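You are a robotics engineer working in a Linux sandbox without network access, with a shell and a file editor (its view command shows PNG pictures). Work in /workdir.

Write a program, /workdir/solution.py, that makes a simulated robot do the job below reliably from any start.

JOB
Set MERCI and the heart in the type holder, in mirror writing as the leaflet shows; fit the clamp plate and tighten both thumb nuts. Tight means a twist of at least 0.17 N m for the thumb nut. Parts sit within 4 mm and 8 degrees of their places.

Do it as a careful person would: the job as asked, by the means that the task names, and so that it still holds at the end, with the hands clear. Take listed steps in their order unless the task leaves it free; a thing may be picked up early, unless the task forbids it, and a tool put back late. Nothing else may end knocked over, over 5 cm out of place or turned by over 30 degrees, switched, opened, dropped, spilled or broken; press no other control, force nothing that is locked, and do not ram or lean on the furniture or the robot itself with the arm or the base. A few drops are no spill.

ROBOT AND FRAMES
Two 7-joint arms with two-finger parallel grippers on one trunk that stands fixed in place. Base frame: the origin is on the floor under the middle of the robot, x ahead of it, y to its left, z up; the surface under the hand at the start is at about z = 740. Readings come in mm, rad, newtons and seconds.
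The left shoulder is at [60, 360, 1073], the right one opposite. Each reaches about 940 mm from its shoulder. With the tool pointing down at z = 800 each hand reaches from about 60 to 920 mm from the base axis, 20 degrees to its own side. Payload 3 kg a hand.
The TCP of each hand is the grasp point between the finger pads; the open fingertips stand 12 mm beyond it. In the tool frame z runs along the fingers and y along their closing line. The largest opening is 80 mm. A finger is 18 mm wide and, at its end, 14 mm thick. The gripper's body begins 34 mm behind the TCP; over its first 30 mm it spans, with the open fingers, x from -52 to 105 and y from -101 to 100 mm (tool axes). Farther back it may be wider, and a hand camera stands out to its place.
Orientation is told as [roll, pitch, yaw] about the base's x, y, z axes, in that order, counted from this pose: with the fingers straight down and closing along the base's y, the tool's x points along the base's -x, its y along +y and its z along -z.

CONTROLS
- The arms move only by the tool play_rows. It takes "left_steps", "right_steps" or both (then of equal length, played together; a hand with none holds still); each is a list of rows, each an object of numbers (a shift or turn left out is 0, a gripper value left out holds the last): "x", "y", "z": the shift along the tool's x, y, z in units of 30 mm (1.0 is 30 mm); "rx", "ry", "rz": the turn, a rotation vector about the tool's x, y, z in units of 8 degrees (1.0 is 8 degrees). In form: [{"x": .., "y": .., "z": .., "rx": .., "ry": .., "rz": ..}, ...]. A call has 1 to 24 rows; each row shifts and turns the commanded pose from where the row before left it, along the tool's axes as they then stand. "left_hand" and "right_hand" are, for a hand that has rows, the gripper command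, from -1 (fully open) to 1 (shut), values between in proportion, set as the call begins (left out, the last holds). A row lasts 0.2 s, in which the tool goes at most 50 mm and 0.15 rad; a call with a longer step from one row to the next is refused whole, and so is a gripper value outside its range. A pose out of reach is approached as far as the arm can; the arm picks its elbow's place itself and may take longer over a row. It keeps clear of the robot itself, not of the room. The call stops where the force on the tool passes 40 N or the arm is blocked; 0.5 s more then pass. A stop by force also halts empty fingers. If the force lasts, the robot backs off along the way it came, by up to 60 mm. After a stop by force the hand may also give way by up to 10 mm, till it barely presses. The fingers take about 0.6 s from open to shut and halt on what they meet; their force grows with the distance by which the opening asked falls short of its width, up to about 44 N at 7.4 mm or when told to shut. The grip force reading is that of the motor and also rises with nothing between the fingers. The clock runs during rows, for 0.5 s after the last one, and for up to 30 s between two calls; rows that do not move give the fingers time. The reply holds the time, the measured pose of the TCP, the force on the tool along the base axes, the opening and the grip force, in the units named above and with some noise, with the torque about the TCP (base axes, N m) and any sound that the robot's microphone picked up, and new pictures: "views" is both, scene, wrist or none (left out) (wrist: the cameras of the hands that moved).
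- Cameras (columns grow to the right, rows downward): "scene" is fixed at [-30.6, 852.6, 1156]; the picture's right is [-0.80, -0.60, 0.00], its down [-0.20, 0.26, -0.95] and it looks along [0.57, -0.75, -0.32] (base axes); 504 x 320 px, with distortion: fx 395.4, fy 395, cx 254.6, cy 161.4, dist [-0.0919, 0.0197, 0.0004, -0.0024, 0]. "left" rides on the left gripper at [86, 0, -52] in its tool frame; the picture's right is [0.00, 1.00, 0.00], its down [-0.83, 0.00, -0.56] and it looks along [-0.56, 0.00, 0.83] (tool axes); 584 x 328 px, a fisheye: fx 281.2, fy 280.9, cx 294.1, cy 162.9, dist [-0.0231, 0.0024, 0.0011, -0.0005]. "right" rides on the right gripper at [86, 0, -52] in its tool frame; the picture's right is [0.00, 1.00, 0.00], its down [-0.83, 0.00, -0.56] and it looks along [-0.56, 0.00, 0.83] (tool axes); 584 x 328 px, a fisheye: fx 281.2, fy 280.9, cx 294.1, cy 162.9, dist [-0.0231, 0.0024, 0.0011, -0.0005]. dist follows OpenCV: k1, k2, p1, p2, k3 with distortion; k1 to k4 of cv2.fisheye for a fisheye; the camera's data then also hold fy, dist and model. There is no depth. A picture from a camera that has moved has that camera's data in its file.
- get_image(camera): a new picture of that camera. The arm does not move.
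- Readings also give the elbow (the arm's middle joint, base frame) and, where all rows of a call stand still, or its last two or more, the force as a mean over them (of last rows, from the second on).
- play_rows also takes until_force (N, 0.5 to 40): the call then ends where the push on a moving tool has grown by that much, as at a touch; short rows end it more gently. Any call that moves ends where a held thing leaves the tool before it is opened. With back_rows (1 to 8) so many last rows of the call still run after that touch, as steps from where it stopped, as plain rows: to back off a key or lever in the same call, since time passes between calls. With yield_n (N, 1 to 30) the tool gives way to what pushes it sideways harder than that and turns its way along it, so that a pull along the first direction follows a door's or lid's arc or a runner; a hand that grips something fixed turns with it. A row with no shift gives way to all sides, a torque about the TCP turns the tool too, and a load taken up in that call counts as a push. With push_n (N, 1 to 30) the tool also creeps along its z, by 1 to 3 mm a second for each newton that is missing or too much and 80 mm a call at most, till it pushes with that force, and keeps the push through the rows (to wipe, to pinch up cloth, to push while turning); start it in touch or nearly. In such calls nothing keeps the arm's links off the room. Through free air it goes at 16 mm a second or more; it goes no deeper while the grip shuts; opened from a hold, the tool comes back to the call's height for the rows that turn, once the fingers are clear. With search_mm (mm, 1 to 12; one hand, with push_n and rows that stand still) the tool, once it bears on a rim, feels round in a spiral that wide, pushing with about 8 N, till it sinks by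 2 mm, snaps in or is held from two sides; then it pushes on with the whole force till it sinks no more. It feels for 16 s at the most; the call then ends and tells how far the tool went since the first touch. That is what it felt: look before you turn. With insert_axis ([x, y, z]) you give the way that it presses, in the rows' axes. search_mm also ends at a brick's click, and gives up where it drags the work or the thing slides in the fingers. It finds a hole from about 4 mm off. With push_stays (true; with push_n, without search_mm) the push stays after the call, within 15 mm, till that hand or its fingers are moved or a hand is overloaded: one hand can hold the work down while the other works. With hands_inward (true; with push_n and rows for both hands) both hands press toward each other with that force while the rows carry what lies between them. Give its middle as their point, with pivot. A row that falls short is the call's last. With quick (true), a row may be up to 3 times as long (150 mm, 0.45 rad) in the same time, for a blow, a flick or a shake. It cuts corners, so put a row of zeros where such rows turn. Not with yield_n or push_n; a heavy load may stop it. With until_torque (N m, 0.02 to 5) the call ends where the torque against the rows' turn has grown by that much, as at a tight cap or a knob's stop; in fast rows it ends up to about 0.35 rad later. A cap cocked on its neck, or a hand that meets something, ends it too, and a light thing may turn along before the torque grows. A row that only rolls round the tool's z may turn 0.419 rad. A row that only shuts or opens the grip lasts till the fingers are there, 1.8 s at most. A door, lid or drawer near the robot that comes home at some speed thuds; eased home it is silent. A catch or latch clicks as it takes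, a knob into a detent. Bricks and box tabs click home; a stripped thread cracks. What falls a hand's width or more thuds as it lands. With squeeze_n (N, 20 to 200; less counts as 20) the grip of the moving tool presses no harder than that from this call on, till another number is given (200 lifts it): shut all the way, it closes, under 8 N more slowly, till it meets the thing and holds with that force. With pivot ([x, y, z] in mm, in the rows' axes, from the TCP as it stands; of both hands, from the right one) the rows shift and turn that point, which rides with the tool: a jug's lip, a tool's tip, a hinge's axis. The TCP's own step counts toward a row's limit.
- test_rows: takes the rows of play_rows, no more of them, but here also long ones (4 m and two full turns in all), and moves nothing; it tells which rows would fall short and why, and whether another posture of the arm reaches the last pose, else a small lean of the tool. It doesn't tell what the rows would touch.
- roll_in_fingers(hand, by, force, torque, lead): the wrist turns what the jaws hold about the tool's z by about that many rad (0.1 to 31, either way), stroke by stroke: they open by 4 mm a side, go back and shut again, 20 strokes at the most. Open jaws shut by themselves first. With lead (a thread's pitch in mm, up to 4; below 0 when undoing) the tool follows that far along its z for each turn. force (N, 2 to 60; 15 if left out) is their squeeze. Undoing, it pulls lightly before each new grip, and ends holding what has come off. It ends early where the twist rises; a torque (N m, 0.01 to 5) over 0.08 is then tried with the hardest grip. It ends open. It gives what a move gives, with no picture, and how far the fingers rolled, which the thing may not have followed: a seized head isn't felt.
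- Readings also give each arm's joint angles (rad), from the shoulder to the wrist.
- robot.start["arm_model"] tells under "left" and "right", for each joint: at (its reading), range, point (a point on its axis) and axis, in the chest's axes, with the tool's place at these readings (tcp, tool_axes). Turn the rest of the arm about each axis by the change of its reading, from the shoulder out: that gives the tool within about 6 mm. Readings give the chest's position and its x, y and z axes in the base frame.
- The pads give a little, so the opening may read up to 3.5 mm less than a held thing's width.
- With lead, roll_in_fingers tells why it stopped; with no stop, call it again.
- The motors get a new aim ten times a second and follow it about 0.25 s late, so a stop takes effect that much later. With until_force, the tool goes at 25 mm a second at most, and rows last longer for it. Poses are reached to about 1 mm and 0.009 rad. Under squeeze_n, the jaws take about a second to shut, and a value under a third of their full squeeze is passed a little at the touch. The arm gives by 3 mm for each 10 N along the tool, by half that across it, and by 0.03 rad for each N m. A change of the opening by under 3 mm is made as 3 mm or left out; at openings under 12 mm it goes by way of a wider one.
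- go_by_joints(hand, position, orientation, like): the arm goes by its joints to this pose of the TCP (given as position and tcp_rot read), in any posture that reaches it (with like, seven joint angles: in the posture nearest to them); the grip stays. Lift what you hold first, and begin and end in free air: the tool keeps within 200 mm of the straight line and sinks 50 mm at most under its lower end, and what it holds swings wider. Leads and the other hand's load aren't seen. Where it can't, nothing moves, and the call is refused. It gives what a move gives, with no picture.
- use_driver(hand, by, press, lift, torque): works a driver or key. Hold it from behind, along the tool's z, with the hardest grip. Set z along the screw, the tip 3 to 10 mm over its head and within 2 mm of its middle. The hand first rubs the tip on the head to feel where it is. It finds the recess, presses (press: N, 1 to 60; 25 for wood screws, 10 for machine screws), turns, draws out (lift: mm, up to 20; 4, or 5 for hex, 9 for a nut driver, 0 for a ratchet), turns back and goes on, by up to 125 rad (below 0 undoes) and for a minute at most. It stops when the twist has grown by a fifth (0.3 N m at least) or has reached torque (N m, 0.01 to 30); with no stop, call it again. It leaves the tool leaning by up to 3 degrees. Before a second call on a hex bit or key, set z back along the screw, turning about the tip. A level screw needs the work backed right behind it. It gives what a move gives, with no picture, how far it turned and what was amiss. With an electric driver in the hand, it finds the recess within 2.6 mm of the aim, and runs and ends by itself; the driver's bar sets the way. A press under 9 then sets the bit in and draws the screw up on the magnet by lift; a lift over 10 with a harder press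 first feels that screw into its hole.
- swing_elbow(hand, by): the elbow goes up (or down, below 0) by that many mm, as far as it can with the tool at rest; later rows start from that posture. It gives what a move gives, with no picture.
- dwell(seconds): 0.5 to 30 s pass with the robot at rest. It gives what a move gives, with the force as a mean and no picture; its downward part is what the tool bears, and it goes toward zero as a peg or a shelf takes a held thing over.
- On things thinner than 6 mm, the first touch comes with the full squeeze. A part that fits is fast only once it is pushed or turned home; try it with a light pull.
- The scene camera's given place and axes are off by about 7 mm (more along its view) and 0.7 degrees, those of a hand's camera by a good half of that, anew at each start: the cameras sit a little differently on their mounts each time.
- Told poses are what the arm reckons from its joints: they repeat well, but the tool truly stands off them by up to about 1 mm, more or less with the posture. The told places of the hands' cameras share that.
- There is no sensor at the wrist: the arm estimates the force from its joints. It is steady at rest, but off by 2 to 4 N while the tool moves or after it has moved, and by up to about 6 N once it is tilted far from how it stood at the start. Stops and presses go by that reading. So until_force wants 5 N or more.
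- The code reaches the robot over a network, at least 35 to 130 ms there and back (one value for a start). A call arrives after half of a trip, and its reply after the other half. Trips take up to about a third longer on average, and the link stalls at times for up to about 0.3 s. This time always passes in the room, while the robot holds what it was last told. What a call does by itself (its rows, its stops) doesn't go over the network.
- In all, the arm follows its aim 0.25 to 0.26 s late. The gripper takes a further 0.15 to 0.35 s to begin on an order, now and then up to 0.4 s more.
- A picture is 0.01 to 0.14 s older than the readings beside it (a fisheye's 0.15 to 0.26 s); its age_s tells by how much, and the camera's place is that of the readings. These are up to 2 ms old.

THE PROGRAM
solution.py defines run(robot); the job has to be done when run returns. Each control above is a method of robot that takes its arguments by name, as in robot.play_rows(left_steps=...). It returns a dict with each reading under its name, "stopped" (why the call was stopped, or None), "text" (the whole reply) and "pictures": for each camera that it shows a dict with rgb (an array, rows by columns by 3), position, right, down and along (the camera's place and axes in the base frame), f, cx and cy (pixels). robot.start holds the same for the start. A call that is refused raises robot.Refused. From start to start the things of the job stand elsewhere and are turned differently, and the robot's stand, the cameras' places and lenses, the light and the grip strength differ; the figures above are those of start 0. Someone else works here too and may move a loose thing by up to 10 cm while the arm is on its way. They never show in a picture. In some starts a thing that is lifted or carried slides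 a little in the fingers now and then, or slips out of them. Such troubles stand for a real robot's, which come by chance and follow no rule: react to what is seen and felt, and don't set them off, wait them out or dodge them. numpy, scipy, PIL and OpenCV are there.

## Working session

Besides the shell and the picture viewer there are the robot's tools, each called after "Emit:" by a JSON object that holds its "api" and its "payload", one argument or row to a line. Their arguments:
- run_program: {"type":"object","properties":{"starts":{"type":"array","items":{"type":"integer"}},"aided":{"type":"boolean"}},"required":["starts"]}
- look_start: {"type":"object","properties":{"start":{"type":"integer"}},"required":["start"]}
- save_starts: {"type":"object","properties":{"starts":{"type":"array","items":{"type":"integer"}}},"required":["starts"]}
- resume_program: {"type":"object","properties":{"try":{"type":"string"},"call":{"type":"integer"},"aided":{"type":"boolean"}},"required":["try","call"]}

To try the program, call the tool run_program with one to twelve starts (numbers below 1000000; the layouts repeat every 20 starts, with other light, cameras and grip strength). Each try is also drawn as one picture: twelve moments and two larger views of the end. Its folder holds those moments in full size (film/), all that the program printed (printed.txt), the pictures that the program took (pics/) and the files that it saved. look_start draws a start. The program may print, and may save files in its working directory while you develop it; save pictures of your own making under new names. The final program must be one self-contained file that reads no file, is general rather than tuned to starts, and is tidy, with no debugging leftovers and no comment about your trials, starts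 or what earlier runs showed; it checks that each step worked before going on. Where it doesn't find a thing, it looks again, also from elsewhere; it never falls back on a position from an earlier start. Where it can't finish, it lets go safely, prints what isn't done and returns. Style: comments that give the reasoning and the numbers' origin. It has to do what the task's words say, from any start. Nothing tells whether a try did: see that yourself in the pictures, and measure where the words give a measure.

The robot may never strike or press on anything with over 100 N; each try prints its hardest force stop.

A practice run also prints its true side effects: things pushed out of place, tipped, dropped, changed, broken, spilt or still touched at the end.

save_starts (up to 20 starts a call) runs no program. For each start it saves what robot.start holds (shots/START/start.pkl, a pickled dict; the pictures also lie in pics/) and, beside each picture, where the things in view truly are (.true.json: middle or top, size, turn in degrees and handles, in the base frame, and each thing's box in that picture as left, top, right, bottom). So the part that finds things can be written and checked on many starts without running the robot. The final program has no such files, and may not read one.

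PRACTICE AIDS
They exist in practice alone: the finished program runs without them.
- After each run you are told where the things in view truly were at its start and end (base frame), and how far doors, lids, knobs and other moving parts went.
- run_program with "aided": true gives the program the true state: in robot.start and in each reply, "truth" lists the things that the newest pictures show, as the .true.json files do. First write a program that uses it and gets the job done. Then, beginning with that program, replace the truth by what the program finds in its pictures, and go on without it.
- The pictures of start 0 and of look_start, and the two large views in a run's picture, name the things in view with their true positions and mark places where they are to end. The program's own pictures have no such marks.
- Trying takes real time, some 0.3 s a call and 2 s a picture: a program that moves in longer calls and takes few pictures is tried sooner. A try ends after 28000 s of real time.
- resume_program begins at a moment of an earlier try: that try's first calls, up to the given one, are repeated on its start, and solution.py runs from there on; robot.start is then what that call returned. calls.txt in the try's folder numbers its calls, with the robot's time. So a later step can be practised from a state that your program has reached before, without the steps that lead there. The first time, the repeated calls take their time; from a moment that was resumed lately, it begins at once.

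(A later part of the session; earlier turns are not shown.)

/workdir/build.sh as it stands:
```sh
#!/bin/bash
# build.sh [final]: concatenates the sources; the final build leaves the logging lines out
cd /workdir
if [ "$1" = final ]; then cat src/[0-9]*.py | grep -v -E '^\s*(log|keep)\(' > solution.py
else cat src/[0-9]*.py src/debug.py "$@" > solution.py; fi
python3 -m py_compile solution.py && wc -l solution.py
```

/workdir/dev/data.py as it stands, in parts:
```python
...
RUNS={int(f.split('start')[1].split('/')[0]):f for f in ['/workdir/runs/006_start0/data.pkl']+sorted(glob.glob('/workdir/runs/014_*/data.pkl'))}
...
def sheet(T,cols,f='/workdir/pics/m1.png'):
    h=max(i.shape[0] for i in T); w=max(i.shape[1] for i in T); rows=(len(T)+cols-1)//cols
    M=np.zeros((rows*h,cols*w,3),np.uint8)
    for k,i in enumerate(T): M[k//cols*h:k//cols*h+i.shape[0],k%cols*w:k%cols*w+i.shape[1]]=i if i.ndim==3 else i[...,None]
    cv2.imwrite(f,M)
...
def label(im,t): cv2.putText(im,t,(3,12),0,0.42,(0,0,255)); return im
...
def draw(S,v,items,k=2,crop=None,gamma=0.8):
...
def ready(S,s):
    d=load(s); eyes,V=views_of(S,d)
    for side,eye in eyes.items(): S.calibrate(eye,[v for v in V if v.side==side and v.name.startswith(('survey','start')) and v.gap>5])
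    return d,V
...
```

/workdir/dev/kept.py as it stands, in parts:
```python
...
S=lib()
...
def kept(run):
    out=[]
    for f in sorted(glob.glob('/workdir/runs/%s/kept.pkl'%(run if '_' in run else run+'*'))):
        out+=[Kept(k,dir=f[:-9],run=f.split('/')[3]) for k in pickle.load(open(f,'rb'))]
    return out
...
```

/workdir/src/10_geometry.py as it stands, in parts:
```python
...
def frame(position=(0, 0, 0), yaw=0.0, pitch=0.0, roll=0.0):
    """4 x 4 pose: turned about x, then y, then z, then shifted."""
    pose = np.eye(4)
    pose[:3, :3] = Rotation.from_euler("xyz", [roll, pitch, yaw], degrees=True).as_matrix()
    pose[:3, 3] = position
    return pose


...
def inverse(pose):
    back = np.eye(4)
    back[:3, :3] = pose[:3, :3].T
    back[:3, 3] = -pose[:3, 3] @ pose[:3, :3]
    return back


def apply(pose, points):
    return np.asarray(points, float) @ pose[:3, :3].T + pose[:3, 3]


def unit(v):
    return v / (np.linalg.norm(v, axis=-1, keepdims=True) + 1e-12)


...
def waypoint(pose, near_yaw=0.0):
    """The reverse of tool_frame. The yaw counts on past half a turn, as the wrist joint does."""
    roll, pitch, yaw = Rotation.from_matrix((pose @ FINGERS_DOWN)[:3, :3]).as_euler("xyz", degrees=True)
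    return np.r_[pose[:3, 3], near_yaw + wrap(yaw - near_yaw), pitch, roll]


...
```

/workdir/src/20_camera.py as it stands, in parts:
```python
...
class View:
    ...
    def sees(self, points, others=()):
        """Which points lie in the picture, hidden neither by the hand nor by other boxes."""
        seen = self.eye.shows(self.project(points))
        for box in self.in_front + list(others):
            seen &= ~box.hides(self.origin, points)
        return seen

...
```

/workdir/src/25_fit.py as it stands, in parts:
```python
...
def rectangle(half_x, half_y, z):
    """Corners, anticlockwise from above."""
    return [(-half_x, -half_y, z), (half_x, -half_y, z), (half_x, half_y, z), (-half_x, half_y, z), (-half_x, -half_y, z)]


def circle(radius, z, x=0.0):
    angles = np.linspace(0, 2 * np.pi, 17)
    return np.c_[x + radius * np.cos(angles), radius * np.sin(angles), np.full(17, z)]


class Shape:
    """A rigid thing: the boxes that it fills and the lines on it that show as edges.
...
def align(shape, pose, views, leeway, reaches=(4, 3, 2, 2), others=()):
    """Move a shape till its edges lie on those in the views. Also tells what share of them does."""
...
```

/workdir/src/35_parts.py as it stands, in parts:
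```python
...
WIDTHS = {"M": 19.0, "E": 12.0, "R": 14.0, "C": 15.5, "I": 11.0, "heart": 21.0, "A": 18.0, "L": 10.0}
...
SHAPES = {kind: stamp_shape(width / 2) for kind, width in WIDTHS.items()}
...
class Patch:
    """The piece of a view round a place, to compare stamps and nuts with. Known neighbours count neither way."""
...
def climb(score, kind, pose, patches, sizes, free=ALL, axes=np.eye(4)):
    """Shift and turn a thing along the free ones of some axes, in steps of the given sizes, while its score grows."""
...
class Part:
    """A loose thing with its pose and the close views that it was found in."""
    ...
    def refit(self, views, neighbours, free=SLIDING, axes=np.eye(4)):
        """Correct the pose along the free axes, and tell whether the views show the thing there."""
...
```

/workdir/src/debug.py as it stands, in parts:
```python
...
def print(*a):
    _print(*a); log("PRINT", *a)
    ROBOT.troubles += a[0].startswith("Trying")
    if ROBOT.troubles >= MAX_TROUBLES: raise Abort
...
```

```bash
cd /workdir && cat runs/020_start4/printed.txt | cut -c1-330; sed -n 150,200p runs/018_start4/log.txt | cut -c1-250; python3 dev/kept.py 018_start10 holder 330 345
```

```text
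[402.   -40.2  779.7  -96.09  -0.17  -0.17] 32.6
1 2 0.1 [(True, -0.3, -0.16), (True, 0.1, 0.04)] 29.3
1 2 0.15 [(True, -1.1, -0.24), (True, -0.2, 0.02)] 29.3
1 2 0.2 [(True, -18.6, -0.18), (True, -0.3, -0.04)] 28.5
1 2 0.25 [(True, -6.3, -0.08), (True, -1.4, -0.1)] 28.8
1 2 0.3 [(False, -19.8, 0.03), (True, -2.8, -0.08)] 28.7
1 2 0.4 [(False, -19.8, -0.03), (True, -8.2, 0.08)] 29.4
1 5 0.1 [(True, -0.3, 0.11), (True, -2.8, -0.07)] 28.6
1 5 0.15 [(True, -0.4, -0.04), (True, -4.1, -0.07)] 28.9
1 5 0.2 [(True, -0.6, -0.07), (True, -5.1, 0.0)] 28.5
1 5 0.25 [(False, -20.3, 0.01), (True, -5.5, -0.02)] 28.9
1 5 0.3 [(False, -19.9, 0.12), (True, -8.2, -0.23)] 28.8
1 5 0.4 [(False, -20.0, 0.05), (False, -19.8, 0.16)] 29.1
[([460.0, 23.0], -96.0), ([403.0, -39.0], 76.0)]
0 2 0.1 [(True, -13.4, 0.01), (False, -19.7, -0.02)] 0.0
0 2 0.15 [(False, -20.3, 0.03), (False, -19.9, 0.03)] 0.0
0 2 0.2 [(False, -19.8, -0.2), (True, -16.4, 0.06)] 0.1
0 2 0.25 [(False, -20.5, 0.0), (False, -20.2, 0.0)] 0.1
0 2 0.3 [] 0.1
0 2 0.4 [] 0.1
0 5 0.1 [(False, -20.4, -0.15), (True, -16.1, 0.01)] 0.1
0 5 0.15 [(False, -20.4, -0.11), (False, -20.1, 0.03)] 0.0
0 5 0.2 [(False, -20.1, -0.07), (False, -20.1, -0.02)] 0.1
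0 5 0.25 [(False, -20.3, -0.14), (False, -19.8, -0.03)] 0.0
0 5 0.3 [] 0.0
0 5 0.4 [] 0.0
[([460.0, 23.0], -96.0), ([403.0, -39.0], 76.0)]
{'by': 0.6, 'torque': 0.26, 'lead': 1} 13.8 [-0.6   0.2   0.2  -9.11  0.    0.17] ['fingers rolled: 0.593', 'strokes: 2']
{'by': 1.05, 'torque': 0.26, 'lead': 1} 15.7 [ -0.5    0.4    0.4  -35.52  -0.23   0.29] ['fingers rolled: 1.047', 'strokes: 3']
{'by': 0.6, 'torque': 0.26, 'lead': 1, 'force': 30} 12.0 [ 0.8   0.    0.4  24.98 -0.11  0.06] ['fingers rolled: 0.035', 'strokes: 2', 'stopped: the twist at the wrist rose to the torque asked for']
{'by': 1.05, 'torque': 0.26, 'lead': 1, 'force': 30} 12.0 [-0.6   1.5   0.4  24.18 -0.11  0.29] ['fingers rolled: 0.035', 'strokes: 2', 'stopped: the twist at the wrist rose to the torque asked for']
{'by': 0.3, 'torque': 0.22, 'force': 30} 12.0 [-0.1   0.1   0.2  24.81  0.4   0.17] ['fingers rolled: 0.035', 'strokes: 2', 'stopped: the twist at the wrist rose to the torque asked for']
{'by': 0.6, 'torque': 0.22} 12.0 [-0.1   0.    0.4  22.98  0.17  0.17] ['fingers rolled: 0.035', 'strokes: 2', 'stopped: the twist at the wrist rose to the torque asked for']
[([460.0, 23.0], -96.0), ([417.0, 96.0], -110.0), ([402.0, -39.0], 73.0)]
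 301   543 press nut 4.00 -1.27 [2.0 2.4 -1.3] [3.2 3.8 5.6]
 303   546 holder 0.86 [-2.9 -3.5 -0.0 -0.0 -0.0 -2.9]
 303   546 in place nut 2 0.62 0.00 [0.1 -0.7 7.5 0.0 -0.0 -0.0]
 303   546 STEP tighten thumb nut 1
 305   548 holder 0.86 [2.8 0.1 0.0 0.0 -0.0 0.2]
 305   548 in place nut 1 0.74 0.00 [-0.0 -0.1 5.3 -0.0 0.0 -0.0]
 309   560 roll None [-3.6 -0.3 -1.0 -30.9 -0.1 0.2] 37.40 ['strokes: 2']
 312   571 roll None [-2.9 0.0 -0.5 -31.2 0.1 -0.2] 38.40 ['strokes: 2']
 315   582 roll None [-2.2 0.3 0.5 -30.8 -0.1 -0.0] 38.40 ['strokes: 2']
 318   593 roll None [-2.8 0.0 -0.2 -31.2 0.1 -0.2] 37.40 ['strokes: 2']
 321   604 roll None [-2.9 0.5 -0.5 -31.0 -0.0 0.2] 38.10 ['strokes: 2']
 324   614 roll None [-2.9 -0.1 0.6 -30.9 0.1 0.1] 38.40 ['strokes: 2']
 327   625 roll None [-2.7 -0.7 -0.2 -31.2 -0.0 -0.2] 37.80 ['strokes: 2']
 330   636 roll None [-2.3 0.4 -0.4 -31.0 -0.0 -0.0] 38.10 ['strokes: 2']
 333   647 roll None [-2.9 0.4 0.0 -31.0 -0.0 -0.0] 38.40 ['strokes: 2']
 336   658 roll None [-2.5 -0.4 0.0 -31.1 -0.3 -0.0] 37.80 ['strokes: 2']
 339   669 roll None [-2.5 0.3 0.7 -30.8 0.2 0.3] 38.10 ['strokes: 2']
 342   680 roll None [-2.8 0.2 -0.1 -31.0 -0.0 -0.2] 38.40 ['strokes: 2']
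 345   691 roll None [-2.6 -0.3 0.0 -31.2 -0.1 0.1] 37.40 ['strokes: 2']
 348   701 roll None [-2.5 0.3 -0.1 -31.2 0.3 0.1] 38.10 ['strokes: 2']
 351   712 roll None [-2.4 0.5 0.3 -30.6 0.1 -0.1] 38.40 ['strokes: 2']
 354   716 holder 1.00 [0.0 -0.7 0.0 -0.0 -0.0 -0.2]
 354   716 in place nut 1 0.70 0.00 [0.0 -0.3 2.5 -0.0 0.0 0.0]
 356   718 holder 1.00 [-0.6 0.0 0.0 -0.0 -0.0 0.0]
 356   718 in place nut 1 0.74 0.00 [0.0 -0.3 2.5 -0.0 0.0 -0.0]
 360   730 roll None [-0.4 1.0 0.4 -30.8 0.0 0.1] 37.40 ['strokes: 2']
 363   741 roll None [-1.4 0.3 -0.1 -31.2 0.3 -0.2] 38.10 ['strokes: 2']
 366   752 roll None [-1.9 -0.2 -0.1 -31.1 -0.2 0.1] 38.40 ['strokes: 2']
 369   762 roll None [-1.4 0.8 0.3 -30.8 0.1 -0.2] 37.40 ['strokes: 2']
 372   773 roll None [-1.6 0.0 0.3 -31.1 -0.2 0.1] 38.10 ['strokes: 2']
 375   784 roll None [-2.1 0.0 1.3 -30.9 0.2 0.3] 38.40 ['strokes: 2']
 378   795 roll None [-0.8 0.4 -0.7 -30.8 0.1 -0.4] 37.40 ['strokes: 2']
 381   806 roll None [-1.9 -0.3 -0.1 -31.0 -0.2 0.2] 38.10 ['strokes: 2']
 384   817 roll None [-1.1 0.5 0.2 -31.1 0.0 0.2] 38.40 ['strokes: 2']
 387   828 roll None [-1.2 0.6 0.5 -30.8 -0.1 -0.3] 37.40 ['strokes: 2']
 390   839 roll None [-1.6 0.2 -0.1 -30.9 0.0 0.1] 38.10 ['strokes: 2']
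 393   850 roll None [-1.5 0.2 0.3 -31.2 0.2 0.1] 38.40 ['strokes: 2']
 396   860 roll None [-2.0 -0.1 0.6 -30.9 0.0 -0.3] 37.40 ['strokes: 2']
 399   871 roll None [-1.9 -0.2 0.2 -30.9 -0.1 0.1] 38.10 ['strokes: 2']
 402   882 roll None [-1.8 0.2 0.6 -31.1 0.0 -0.0] 38.40 ['strokes: 2']
 405   886 holder 0.99 [0.7 -0.5 0.0 0.0 -0.0 -0.6]
 405   886 in place nut 1 0.71 0.00 [0.1 -0.0 -0.1 -0.0 0.0 -0.0]
 407   887 holder 1.00 [-0.6 0.1 0.0 0.0 -0.0 0.1]
 407   887 in place nut 1 0.75 0.00 [0.0 0.0 0.1 -0.0 0.0 -0.0]
 411   900 roll None [-1.3 0.0 0.5 -31.2 0.3 0.1] 37.40 ['strokes: 2']
 414   910 roll None [-1.0 -0.4 -0.1 -30.9 -0.1 -0.0] 38.10 ['strokes: 2']
 417   921 roll None [-1.5 0.4 -0.0 -30.9 -0.1 -0.2] 38.40 ['strokes: 2']
 420   932 roll None [-1.0 0.2 0.2 -31.2 0.0 -0.1] 37.40 ['strokes: 2']
 423   943 roll None [-1.4 0.4 0.6 -30.8 0.1 0.2] 38.10 ['strokes: 2']
 426   954 roll None [-1.2 0.1 0.3 -31.0 -0.2 -0.0] 38.40 ['strokes: 2']
 429   964 roll None [-0.9 0.3 0.1 -30.9 0.2 -0.0] 37.40 ['strokes: 2']
```

View /workdir/pics/m1.png

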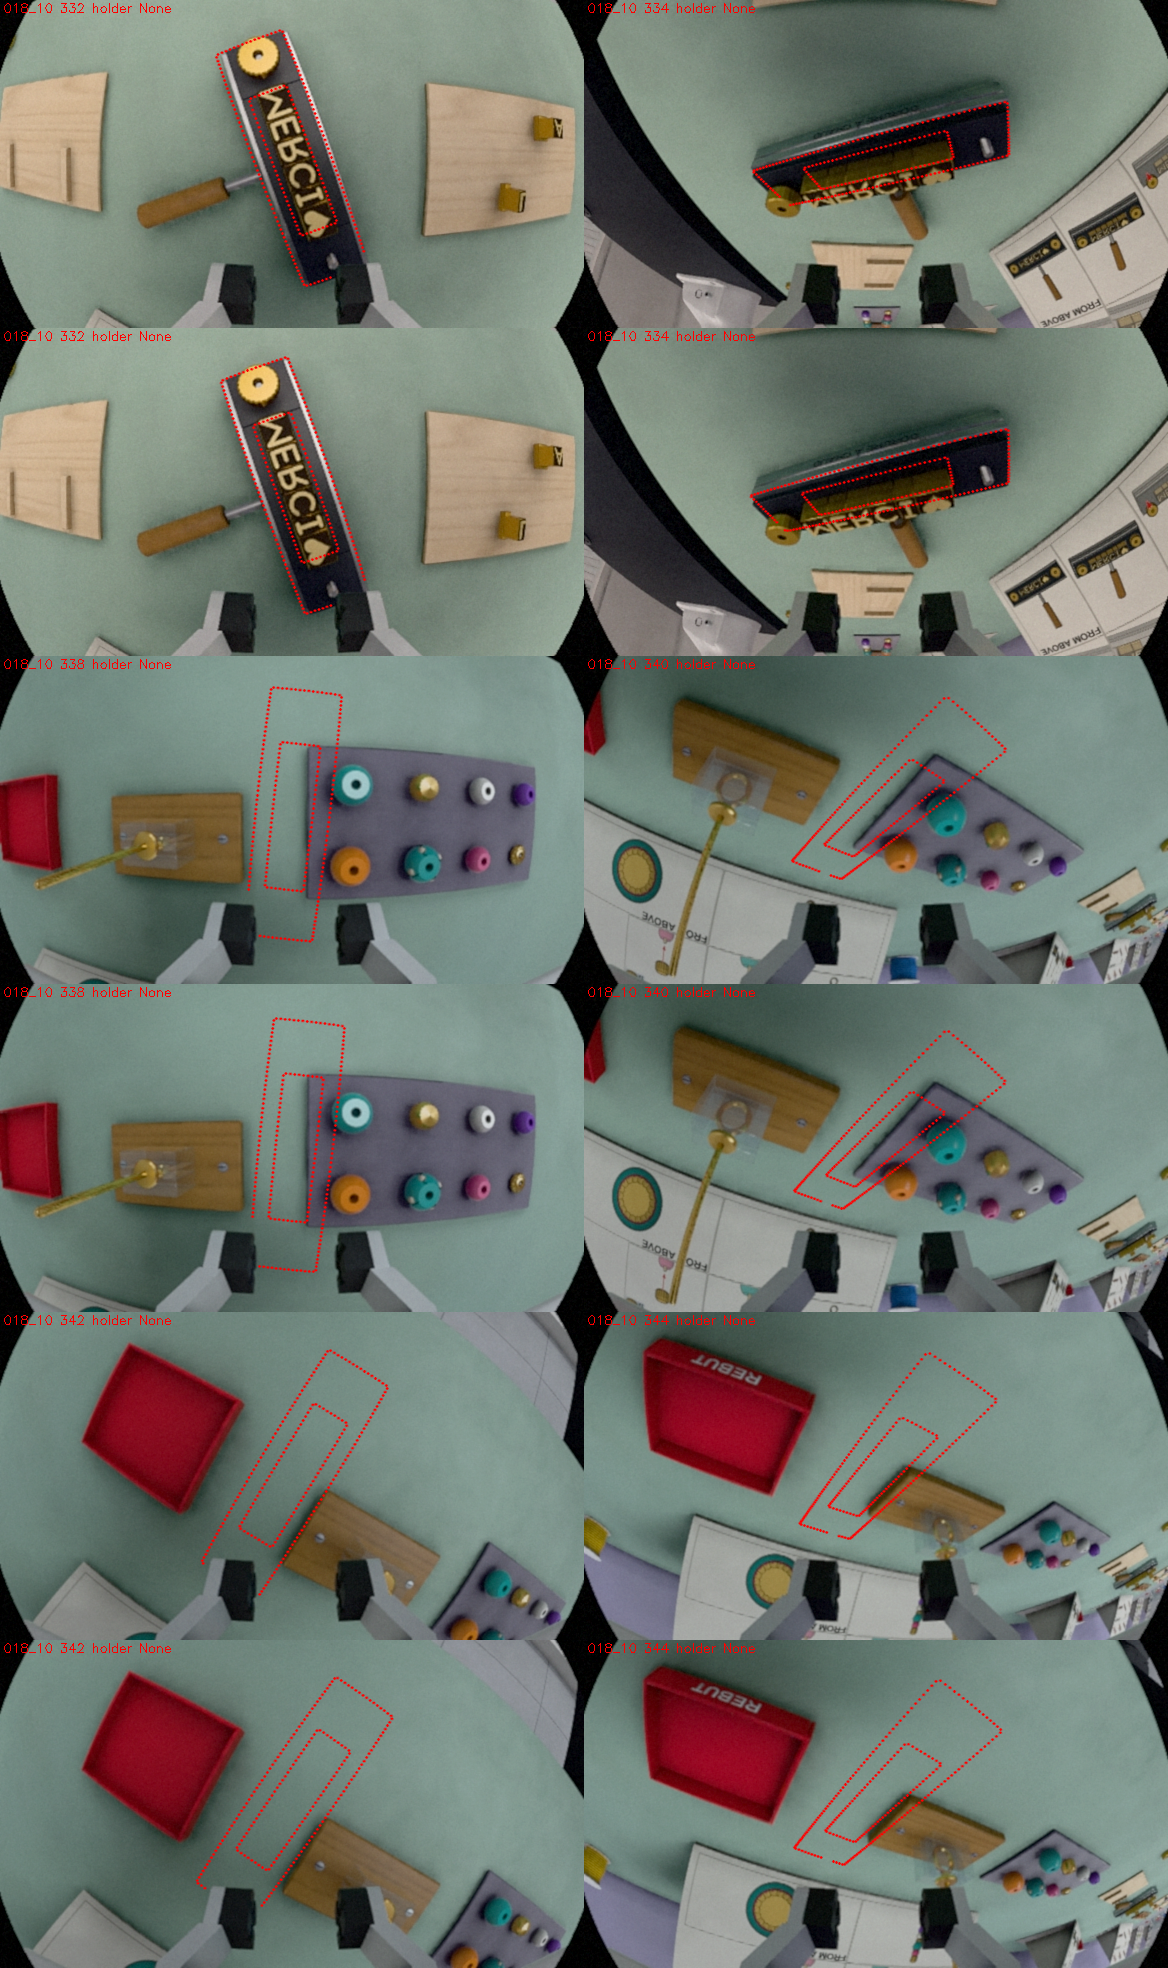

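```bash
cd /workdir && ./build.sh && cat dev/data.py | head -70 && cat > dev/t20.py <<'E'
from kept import *
np.set_printoptions(suppress=True,precision=1,linewidth=200)
for run in ('018_start4','018_start9','018_start10'):
    K=kept(run); print(run)
    for k in K:
        if k['tag'] not in('holder','last','hold'): continue
        d=k['views'][0]; tr=d['truth']; tool=d['tool']
        if k['tag']=='holder':
            t=[t for t in tr if t['name']=='type holder']
            if not t: continue
            est=S.apply(k['ref'],(0,50.7,0)); t=t[0]
        else:
            est=S.Part(k['kind'],k['pose']).centre
            t=min(tr,key=lambda t:np.linalg.norm(np.array(t['centre'])-est))
        e=est-np.array(t['centre'])
        if k['tag']=='holder': e[2]=0
        if np.hypot(*e[:2])>8: continue
        print(k['n'],d['side'][0],k['tag'][:6].ljust(6),str(k['kind'] or '').ljust(5),'world',e,'tool',(e@tool[:3,:3])[:2],'yaw %.0f'%S.waypoint(tool)[3],end='\n' )
E
cd dev && python3 t20.py | awk 'NR<=75'
```

```text
1855 solution.py
import pickle,glob,sys,numpy as np,cv2
np.set_printoptions(suppress=True,linewidth=200,precision=2)
RUNS={int(f.split('start')[1].split('/')[0]):f for f in ['/workdir/runs/006_start0/data.pkl']+sorted(glob.glob('/workdir/runs/014_*/data.pkl'))}
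def load(s): return pickle.load(open(RUNS[s],'rb'))
def sheet(T,cols,f='/workdir/pics/m1.png'):
    h=max(i.shape[0] for i in T); w=max(i.shape[1] for i in T); rows=(len(T)+cols-1)//cols
    M=np.zeros((rows*h,cols*w,3),np.uint8)
    for k,i in enumerate(T): M[k//cols*h:k//cols*h+i.shape[0],k%cols*w:k%cols*w+i.shape[1]]=i if i.ndim==3 else i[...,None]
    cv2.imwrite(f,M)
def bgr(l): return np.ascontiguousarray(l['reply']['pictures'][l['side']]['rgb'][:,:,::-1])
def label(im,t): cv2.putText(im,t,(3,12),0,0.42,(0,0,255)); return im
def lib(files=('10_geometry','20_camera','25_fit','30_things','35_parts','40_arm','50_bench','60_grips','70_job')):
    import types,os
    m=types.ModuleType('sol')
    for f in files:
        p='/workdir/src/%s.py'%f
        if os.path.exists(p): exec(compile(open(p).read(),p,'exec'),m.__dict__)
    return m
def tool_of(S,r,side):
    roll,pitch,yaw=np.degrees(r[side+'_tcp_rot']); return S.tool_frame(np.r_[r[side+'_position'],yaw,pitch,roll])
def views_of(S,d):
    eyes={s:S.Eye(tool_of(S,d['start'],s),d['start']['pictures'][s]) for s in ('left','right')}
    V=[]
    for l in d['log']:
        s=l['side']; r=l['reply']
        v=S.View(eyes[s],tool_of(S,r,s),r[s+'_finger_gap'],r['pictures'][s]); v.name=l['name']; v.side=s; v.truth=r.get('truth',[]); V.append(v)
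    return eyes,V
def draw(S,v,items,k=2,crop=None,gamma=0.8):
    im=(255*(v.rgb[:,:,::-1]/255.)**gamma).astype(np.uint8); o=np.zeros(2)
    if crop is not None:
        c,h=crop; c=np.round(v.project(np.array(c,float))).astype(int); o=c-h
        im=cv2.copyMakeBorder(im,400,400,400,400,0)[max(0,400+o[1]):,max(0,400+o[0]):][:2*h,:2*h]
    im=cv2.resize(im,None,fx=k,fy=k,interpolation=cv2.INTER_CUBIC)
    for shape,pose,*col in items:
        P=S.apply(pose,shape.points)
        if shape.boxes: P=P[v.sees(P,shape.at(pose,-0.2))]
        for p in (v.project(P)-o+0.5)*k-0.5:
            if np.abs(p).max()<5000: cv2.circle(im,(int(p[0]*16),int(p[1]*16)),12,col[0] if col else (0,0,255),-1,cv2.LINE_AA,4)
    return im
def ready(S,s):
    d=load(s); eyes,V=views_of(S,d)
    for side,eye in eyes.items(): S.calibrate(eye,[v for v in V if v.side==side and v.name.startswith(('survey','start')) and v.gap>5])
    return d,V
def draw_part(S,v,parts,k=2,crop=None):
    im=draw(S,v,[],k,crop); o=np.zeros(2) if crop is None else np.round(v.project(np.array(crop[0],float)))-crop[1]
    for p in parts:
        for h in p.shape.hulls:
            q=(v.project(S.apply(p.pose,h))-o+0.5)*k-0.5
            cv2.polylines(im,[cv2.convexHull(np.int32(q*16))],True,(0,0,255),1,cv2.LINE_AA,4)
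        lines=[S.circle(3,11)] if p.kind=='nut' else [np.c_[l,np.full(len(l),28.4)] for l in S.STROKES.get(p.kind,[])]
        for l in lines: cv2.polylines(im,[np.int32(((v.project(S.apply(p.pose,l))-o+0.5)*k-0.5)*16)],False,(255,0,0),1,cv2.LINE_AA,4)
    return im
018_start4
30 r holder       world [-0.5  0.1  0. ] tool [0.4 0.1] yaw 0
88 l last   M     world [ 0.8 -0.2 -0.2] tool [-0.8  0.1] yaw -19
93 l hold   M     world [ 1.7 -0.3 -1.2] tool [-2.   0.3] yaw -19
95 l hold   M     world [-0.4 -1.4 -1.3] tool [-1.8 -0.3] yaw -92
95 l holder       world [ 0.  -0.2  0. ] tool [-0.2  0. ] yaw -92
96 l hold   M     world [-0.4 -0.8 -0.7] tool [-1.  -0.3] yaw -93
96 l holder       world [-0.2  0.8  0. ] tool [ 0.7 -0.2] yaw -93
104 l holder       world [-0.2  0.6  0. ] tool [ 0.5 -0.2] yaw -92
106 l last   E     world [-0.4  0.1 -0.2] tool [-0.4  0.2] yaw 137
111 l hold   E     world [-1.4  0.9 -0.7] tool [-1.6  0.3] yaw 135
113 l hold   E     world [-0.2 -1.2 -0.3] tool [-1.2 -0.2] yaw -92
113 l holder       world [-0.4  1.2  0. ] tool [ 1.2 -0.5] yaw -92
114 l hold   E     world [-0.7 -0.9 -0.4] tool [-0.9 -0.7] yaw -92
114 l holder       world [-0.3  0.6  0. ] tool [ 0.6 -0.3] yaw -92
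122 l holder       world [-0.2  0.4  0. ] tool [ 0.4 -0.2] yaw -92
127 r last   R     world [ 1.3 -0.6 -0.2] tool [-1.3 -0.5] yaw -6
132 r hold   R     world [ 1.3 -1.1 -0.7] tool [-1.5 -0.8] yaw -10
134 r hold   R     world [-0.5  1.7 -0.4] tool [-1.7  0.6] yaw 88
134 r holder       world [-0.7  0.1  0. ] tool [-0.1  0.7] yaw 88
135 r hold   R     world [-0.9  1.9 -1.4] tool [-1.9  1. ] yaw 88
135 r holder       world [-0.7 -0.   0. ] tool [0.  0.7] yaw 88
143 r holder       world [-0.6  1.   0. ] tool [-1.   0.6] yaw 88
146 r last   C     world [-0.6 -1.2 -0.2] tool [-1.2 -0.6] yaw -90
151 r hold   C     world [-1.  -2.  -1.2] tool [-2.1 -0.9] yaw -92
154 r hold   C     world [-0.6  1.4 -1. ] tool [-1.4  0.6] yaw 88
154 r holder       world [-0.6  0.9  0. ] tool [-0.8  0.7] yaw 88
155 r hold   C     world [-0.4  1.4 -1.4] tool [-1.3  0.4] yaw 88
155 r holder       world [-0.4  1.2  0. ] tool [-1.2  0.4] yaw 88
163 r holder       world [-0.3  0.5  0. ] tool [-0.5  0.4] yaw 88
165 r last   I     world [-0.1  0.5 -0.2] tool [-0.4  0.3] yaw 63
170 r hold   I     world [ 0.7  1.3 -0.5] tool [-1.5 -0.1] yaw 66
172 r hold   I     world [-0.2  2.  -0.7] tool [-2.   0.2] yaw 89
172 r holder       world [-0.2  1.4  0. ] tool [-1.4  0.3] yaw 89
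173 r hold   I     world [-0.1  1.8 -1.5] tool [-1.8  0.2] yaw 89
173 r holder       world [-0.2  1.   0. ] tool [-1.   0.2] yaw 89
181 r holder       world [-0.4  0.7  0. ] tool [-0.7  0.4] yaw 89
183 r last   heart world [ 1.   0.8 -0.2] tool [-1.2 -0.3] yaw 53
188 r hold   heart world [ 0.8  1.3 -0.9] tool [-1.6  0.1] yaw 56
190 r hold   heart world [-0.4  1.9 -0.7] tool [-1.9  0.5] yaw 89
190 r holder       world [-0.6  0.4  0. ] tool [-0.3  0.6] yaw 89
191 r hold   heart world [-0.1  2.2 -0.9] tool [-2.2  0.2] yaw 89
191 r holder       world [-0.5  0.5  0. ] tool [-0.5  0.5] yaw 89
197 r holder       world [-0.4  0.6  0. ] tool [-0.6  0.4] yaw 89
202 l last   plate world [-0.2  0.5  0.5] tool [ 0.5 -0.2] yaw -91
207 l hold   plate world [ 0.2  0.2 -0. ] tool [0.2 0.2] yaw -92
209 l hold   plate world [-0.5 -0.3  0.3] tool [-0.3 -0.5] yaw -91
209 l holder       world [-0.3  0.3  0. ] tool [ 0.3 -0.3] yaw -91
210 l hold   plate world [-0.7 -1.   0.9] tool [-1.  -0.6] yaw -92
246 r holder       world [-0.1  0.6  0. ] tool [0.1 0.6] yaw -0
253 r last   plate world [-0.3  0.6  1.5] tool [-0.6  0.2] yaw 89
258 r hold   plate world [-0.5  0.1  1.1] tool [-0.   0.5] yaw 89
260 r hold   plate world [-0.4 -0.1  0.7] tool [0.1 0.4] yaw 89
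260 r holder       world [-0.5  0.3  0. ] tool [-0.3  0.5] yaw 89
261 r hold   plate world [-0.7  0.7  0.1] tool [-0.7  0.7] yaw 88
261 r holder       world [-0.7 -0.7  0. ] tool [0.7 0.7] yaw 88
269 r holder       world [-1.  -0.1  0. ] tool [0.1 1. ] yaw 86
272 r last   nut   world [-0.6  1.2 -0.5] tool [-1.1  0.8] yaw 80
277 r hold   nut   world [0.2 1.5 0. ] tool [-1.5  0.1] yaw 79
279 r hold   nut   world [-0.2  1.8 -0.4] tool [-1.8  0.3] yaw 86
279 r holder       world [-0.9  0.4  0. ] tool [-0.4  1. ] yaw 86
280 r hold   nut   world [-0.   1.1 -0.3] tool [-1.1  0.1] yaw 86
280 r holder       world [-1.2  0.4  0. ] tool [-0.3  1.2] yaw 86
284 r holder       world [-0.7  0.3  0. ] tool [-0.2  0.7] yaw 86
289 l last   nut   world [0.3 0.2 0.5] tool [-0.3  0.3] yaw -11
294 l hold   nut   world [ 2.   0.1 -0.4] tool [-2.   0.5] yaw -11
296 l hold   nut   world [ 0.2 -1.9 -0.3] tool [-1.9 -0.3] yaw -74
296 l holder       world [-0.8  2.   0. ] tool [ 2.1 -0.2] yaw -74
297 l hold   nut   world [ 0.6 -2.1 -0.7] tool [-2.2 -0.1] yaw -73
297 l holder       world [0.5 2.5 0. ] tool [2.2 1.2] yaw -73
303 l holder       world [-0.2  0.7  0. ] tool [0.8 0. ] yaw -73
305 l holder       world [-0.4 -1.9  0. ] tool [-1.9 -0.2] yaw -95
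354 l holder       world [-0.1 -1.9  0. ] tool [-1.9  0.1] yaw -96
356 l holder       world [ 0.  -1.3  0. ] tool [-1.3  0.1] yaw -96
405 l holder       world [-0.6 -1.5  0. ] tool [-1.5 -0.5] yaw -95
```

```bash
cd /workdir/dev && cat > t21.py <<'E'
from kept import *
np.set_printoptions(suppress=True,precision=2,linewidth=200)
NAMES={}
def rows_of(v,tr):
    out=[]
    for t in tr:
        n=t['name']; c=np.array(t['centre'],float)
        kind='nut' if 'thumb nut' in n else next((k for k in S.WIDTHS if n in('stamp '+k,k+' stamp')),None)
        NAMES[n]=kind
        if kind is None or np.linalg.norm(c-v.origin)>190: continue
        h=5.5 if kind=='nut' else 14.25
        z=[l for l in (740,746) if abs(c[2]-h-l)<0.9]
        if not z or t.get('tilt',0)>1: continue
        p=S.frame((c[0],c[1],z[0]),t['yaw'])
        if not v.sees(c[None])[0]: continue
        q,sh=S.align(S.SHAPES[kind],p,[v],np.array([3,3,1e-3,1e-5,1e-5,.1 if kind!='nut' else 1e-5]),(5,4,3,2))
        if sh<0.7: continue
        e=q[:3,3]-p[:3,3]; ray=S.unit(c-v.origin); R=v.tool[:3,:3]
        J=(np.eye(3)-np.outer(ray,S.UP)/ray[2])@R      # effect of a camera shift in tool axes
        out.append((e[:2],J[:2],kind,np.degrees(np.arccos(-ray[2]))))
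    return out
def fit(R,name):
    if len(R)<3: return
    A=np.vstack([r[1] for r in R]); b=np.concatenate([r[0] for r in R])
    x=np.linalg.lstsq(A,b,rcond=None)[0]; print(name,len(R),x,'rms %.2f -> %.2f'%(b.std(),(b-A@x).std()),np.sqrt(np.diag(np.linalg.inv(A.T@A)))*(b-A@x).std())
ALL=[]
for run in ('018_start4','018_start9','018_start10'):
    R={'left':[],'right':[]}
    for k in kept(run):
        if k['tag'] in('examine','last','plate'):
            for v in k['V']: R[v.side]+=rows_of(v,v.truth)
    for s in R: fit(R[s],run+s); ALL+=R[s]
for s in RUNS:
    d,V=ready(S,s); R={'left':[],'right':[]}
    for v in V:
        if not v.name.startswith(('survey','start')): R[v.side]+=rows_of(v,v.truth)
    for k in R: fit(R[k],'%d %s'%(s,k)); ALL+=R[k]
fit(ALL,'all'); fit([r for r in ALL if r[2]=='nut'],'nuts'); fit([r for r in ALL if r[2]!='nut'],'stamps')
print([n for n in NAMES if NAMES[n]], [n for n in NAMES if 'stamp' in n][:12])
E
python3 t21.py
```

```text
018_start4left 4 [ 0.78 -0.02 -1.09] rms 0.88 -> 0.27 [0.14 0.15 0.15]
018_start4right 12 [-0.03  0.48 -1.22] rms 1.01 -> 0.63 [0.23 0.18 0.29]
018_start9left 13 [-0.18  0.41 -0.24] rms 0.72 -> 0.59 [0.21 0.17 0.27]
018_start10left 6 [-0.94 -0.19 -0.06] rms 0.99 -> 0.67 [0.51 0.29 0.65]
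018_start10right 4 [ 1.2  -0.11 -3.67] rms 0.98 -> 0.11 [0.08 0.06 0.13]
0 right 4 [  8.63  -0.4  -14.08] rms 0.51 -> 0.35 [ 9.2   0.2  13.89]
11 left 4 [-1.39 -0.14  0.09] rms 0.85 -> 0.22 [0.41 0.11 0.46]
14 left 5 [-0.49 -0.41  0.53] rms 0.41 -> 0.25 [0.18 0.13 0.33]
14 right 5 [-0.89 -0.38  0.06] rms 0.70 -> 0.31 [0.23 0.15 0.4 ]
16 left 5 [ 1.74 -1.13 -3.82] rms 1.30 -> 0.40 [0.27 0.23 0.37]
16 right 7 [ 0.05 -0.39 -1.18] rms 0.59 -> 0.38 [0.33 0.15 0.42]
18 left 3 [-0.45 -0.22  0.45] rms 0.27 -> 0.22 [0.34 0.3  0.57]
18 right 6 [-0.21 -0.59 -0.72] rms 0.72 -> 0.28 [0.22 0.12 0.31]
2 left 4 [-0.45 -0.07 -1.16] rms 0.66 -> 0.22 [0.18 0.11 0.38]
2 right 5 [-0.24 -0.16 -1.3 ] rms 0.77 -> 0.40 [0.26 0.19 0.34]
5 left 4 [ 0.64 -0.11 -2.07] rms 0.50 -> 0.21 [0.23 0.11 0.35]
5 right 4 [-2.97  0.11  4.59] rms 0.15 -> 0.12 [1.76 0.07 2.79]
6 left 6 [ 0.65 -0.33 -1.22] rms 0.66 -> 0.33 [0.22 0.14 0.26]
6 right 4 [-0.18  0.16 -0.37] rms 0.20 -> 0.27 [ 6.88  0.18 10.91]
7 left 4 [ 0.67  0.33 -1.94] rms 0.30 -> 0.32 [0.35 0.22 0.61]
all 117 [ 0.1  -0.04 -1.12] rms 0.82 -> 0.61 [0.08 0.06 0.11]
nuts 73 [-0.21 -0.03 -0.62] rms 0.72 -> 0.57 [0.1  0.07 0.13]
stamps 44 [ 0.57 -0.11 -1.92] rms 0.95 -> 0.54 [0.12 0.08 0.16]
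['heart stamp', 'thumb nut'] ['heart stamp', 'letter i stamp', 'letter c stamp', 'letter r stamp', 'letter e stamp', 'letter m stamp', 'letter l stamp', 'letter a stamp']
```

```bash
cd /workdir/dev && cat > t21.py <<'E'
from kept import *
np.set_printoptions(suppress=True,precision=2,linewidth=200)
SIZES={}
def variants(kind):
    sh=S.SHAPES[kind]
    if kind=='nut': L=dict(top=[S.circle(12,11)],hole=[S.circle(3,11)],bottom=[S.circle(12,0)])
    else:
        h=S.WIDTHS[kind]/2; L=dict(face=[S.rectangle(h,9,S.FACE)],ledge=[S.rectangle(h,12,8)],foot=[S.rectangle(h,12,0)])
    return {n:S.Shape(sh.boxes,l,1.2) for n,l in L.items()}
OUT={}
def rows_of(v,tr):
    for t in tr:
        n=t['name']; c=np.array(t['centre'],float)
        kind='nut' if 'thumb nut' in n else 'heart' if n=='heart stamp' else n[7].upper() if n.startswith('letter ') else None
        if kind: SIZES.setdefault(n,set()).add(tuple(t['size']))
        if kind is None or np.linalg.norm(c-v.origin)>190: continue
        h=5.5 if kind=='nut' else 14.25
        z=[l for l in (740,746) if abs(c[2]-h-l)<0.9]
        if not z or not v.sees(c[None])[0]: continue
        p=S.frame((c[0],c[1],z[0]),t['yaw']); lee=np.array([3,3,1e-3,1e-5,1e-5,.1 if kind!='nut' else 1e-5])
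        q,sh=S.align(S.SHAPES[kind],p,[v],lee,(5,4,3,2))
        if sh<0.7: continue
        ray=S.unit(c-v.origin); J=(np.eye(3)-np.outer(ray,S.UP)/ray[2])@v.tool[:3,:3]
        OUT.setdefault(kind=='nut' and 'nut' or 'stamp',[]).append(((q-p)[:2,3],J[:2]))
        for name,shape in variants(kind).items():
            r,sh=S.align(shape,q,[v],lee*[1,1,1,1,1,1e-3],(2,2))
            if sh>0.6: OUT.setdefault(name,[]).append(((r-p)[:2,3],J[:2]))
        if kind!='nut':
            m,_,r=S.climb(S.marking_match,kind,q,[S.Patch(v,c,())],(0.8,0.4,0.2,0.1),S.SLIDING)
            if m>0.75: OUT.setdefault('marking',[]).append(((r-p)[:2,3],J[:2]))
        part=S.Part(kind,p.copy())
        if part.refit([v],()): OUT.setdefault('refit '+(kind=='nut' and 'nut' or 'stamp'),[]).append(((part.pose-p)[:2,3],J[:2]))
def fit(R,name):
    A=np.vstack([r[1] for r in R]); b=np.concatenate([r[0] for r in R])
    x=np.linalg.lstsq(A,b,rcond=None)[0]; z=np.linalg.lstsq(A[:,2:],b,rcond=None)[0]
    print(name.ljust(12),len(R),x,'z only',z,'rms %.2f -> %.2f'%(b.std(),(b-A@x).std()),np.sqrt(np.diag(np.linalg.inv(A.T@A)))*(b-A@x).std())
for run in ('018_start4','018_start9','018_start10'):
    for k in kept(run):
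        if k['tag'] in('examine','last','plate'):
            for v in k['V']: rows_of(v,v.truth)
for s in RUNS:
    d,V=ready(S,s)
    for v in V:
        if not v.name.startswith(('survey','start')): rows_of(v,v.truth)
for n in OUT: fit(OUT[n],n)
print({n:sorted(s)[:3] for n,s in SIZES.items()})
E
python3 t21.py; cat > t22.py <<'E'
from kept import *
T=[]
for run in ('018_start4','018_start10'):
    K=kept(run)
    for i,k in enumerate(K):
        if k['tag']=='hold' and k['kind']=='nut' and K[i+1]['tag']=='holder':
            v=k['V'][0]; H=K[i+1]['ref']; c=k['pose'][:3,3]; x=68.5*np.sign(S.apply(S.inverse(H),c)[0])
            stud=S.Shape([],[S.circle(3,35,x),S.circle(3,24.5,x)],0.8)
            T.append(label(draw(S,v,[(S.SHAPES['nut'],k['pose']),(stud,H,(0,255,0))],3,(c-[0,0,6],70),0.6),run+' %d'%k['n']))
sheet(T,3)
E
python3 t22.py
```

```text
stamp        452 [ 0.37 -0.08 -1.86] z only [-1.55] rms 1.10 -> 0.59 [0.04 0.03 0.05]
face         447 [ 0.3  -0.08 -1.68] z only [-1.42] rms 1.03 -> 0.61 [0.04 0.03 0.05]
ledge        326 [ 0.37 -0.14 -1.89] z only [-1.57] rms 1.19 -> 0.73 [0.06 0.04 0.07]
foot         424 [ 0.47 -0.09 -2.03] z only [-1.63] rms 1.19 -> 0.65 [0.04 0.03 0.05]
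marking      327 [ 0.42 -0.15 -1.7 ] z only [-1.26] rms 0.82 -> 0.54 [0.04 0.03 0.07]
refit stamp  442 [ 0.38 -0.12 -1.45] z only [-1.13] rms 0.99 -> 0.71 [0.05 0.03 0.06]
nut          73 [-0.21 -0.03 -0.62] z only [-0.82] rms 0.72 -> 0.57 [0.1  0.07 0.13]
top          72 [-0.32 -0.07 -0.02] z only [-0.33] rms 0.66 -> 0.62 [0.11 0.07 0.14]
hole         72 [-0.14 -0.1  -0.98] z only [-1.12] rms 0.79 -> 0.52 [0.1  0.06 0.12]
bottom       62 [-0.06 -0.03 -1.17] z only [-1.22] rms 0.95 -> 0.65 [0.12 0.08 0.15]
refit nut    73 [-0.07 -0.1  -1.  ] z only [-1.07] rms 0.81 -> 0.56 [0.1  0.07 0.13]
{'heart stamp': [(21.0, 24.0, 29.0)], 'letter i stamp': [(11.0, 24.0, 29.0)], 'letter c stamp': [(16.0, 24.0, 29.0)], 'letter r stamp': [(14.0, 24.0, 29.0)], 'letter e stamp': [(12.0, 24.0, 29.0)], 'letter m stamp': [(19.0, 24.0, 29.0)], 'thumb nut': [(25.0, 24.0, 11.0)], 'letter l stamp': [(10.0, 24.0, 29.0)], 'letter a stamp': [(18.0, 24.0, 29.0)]}
```

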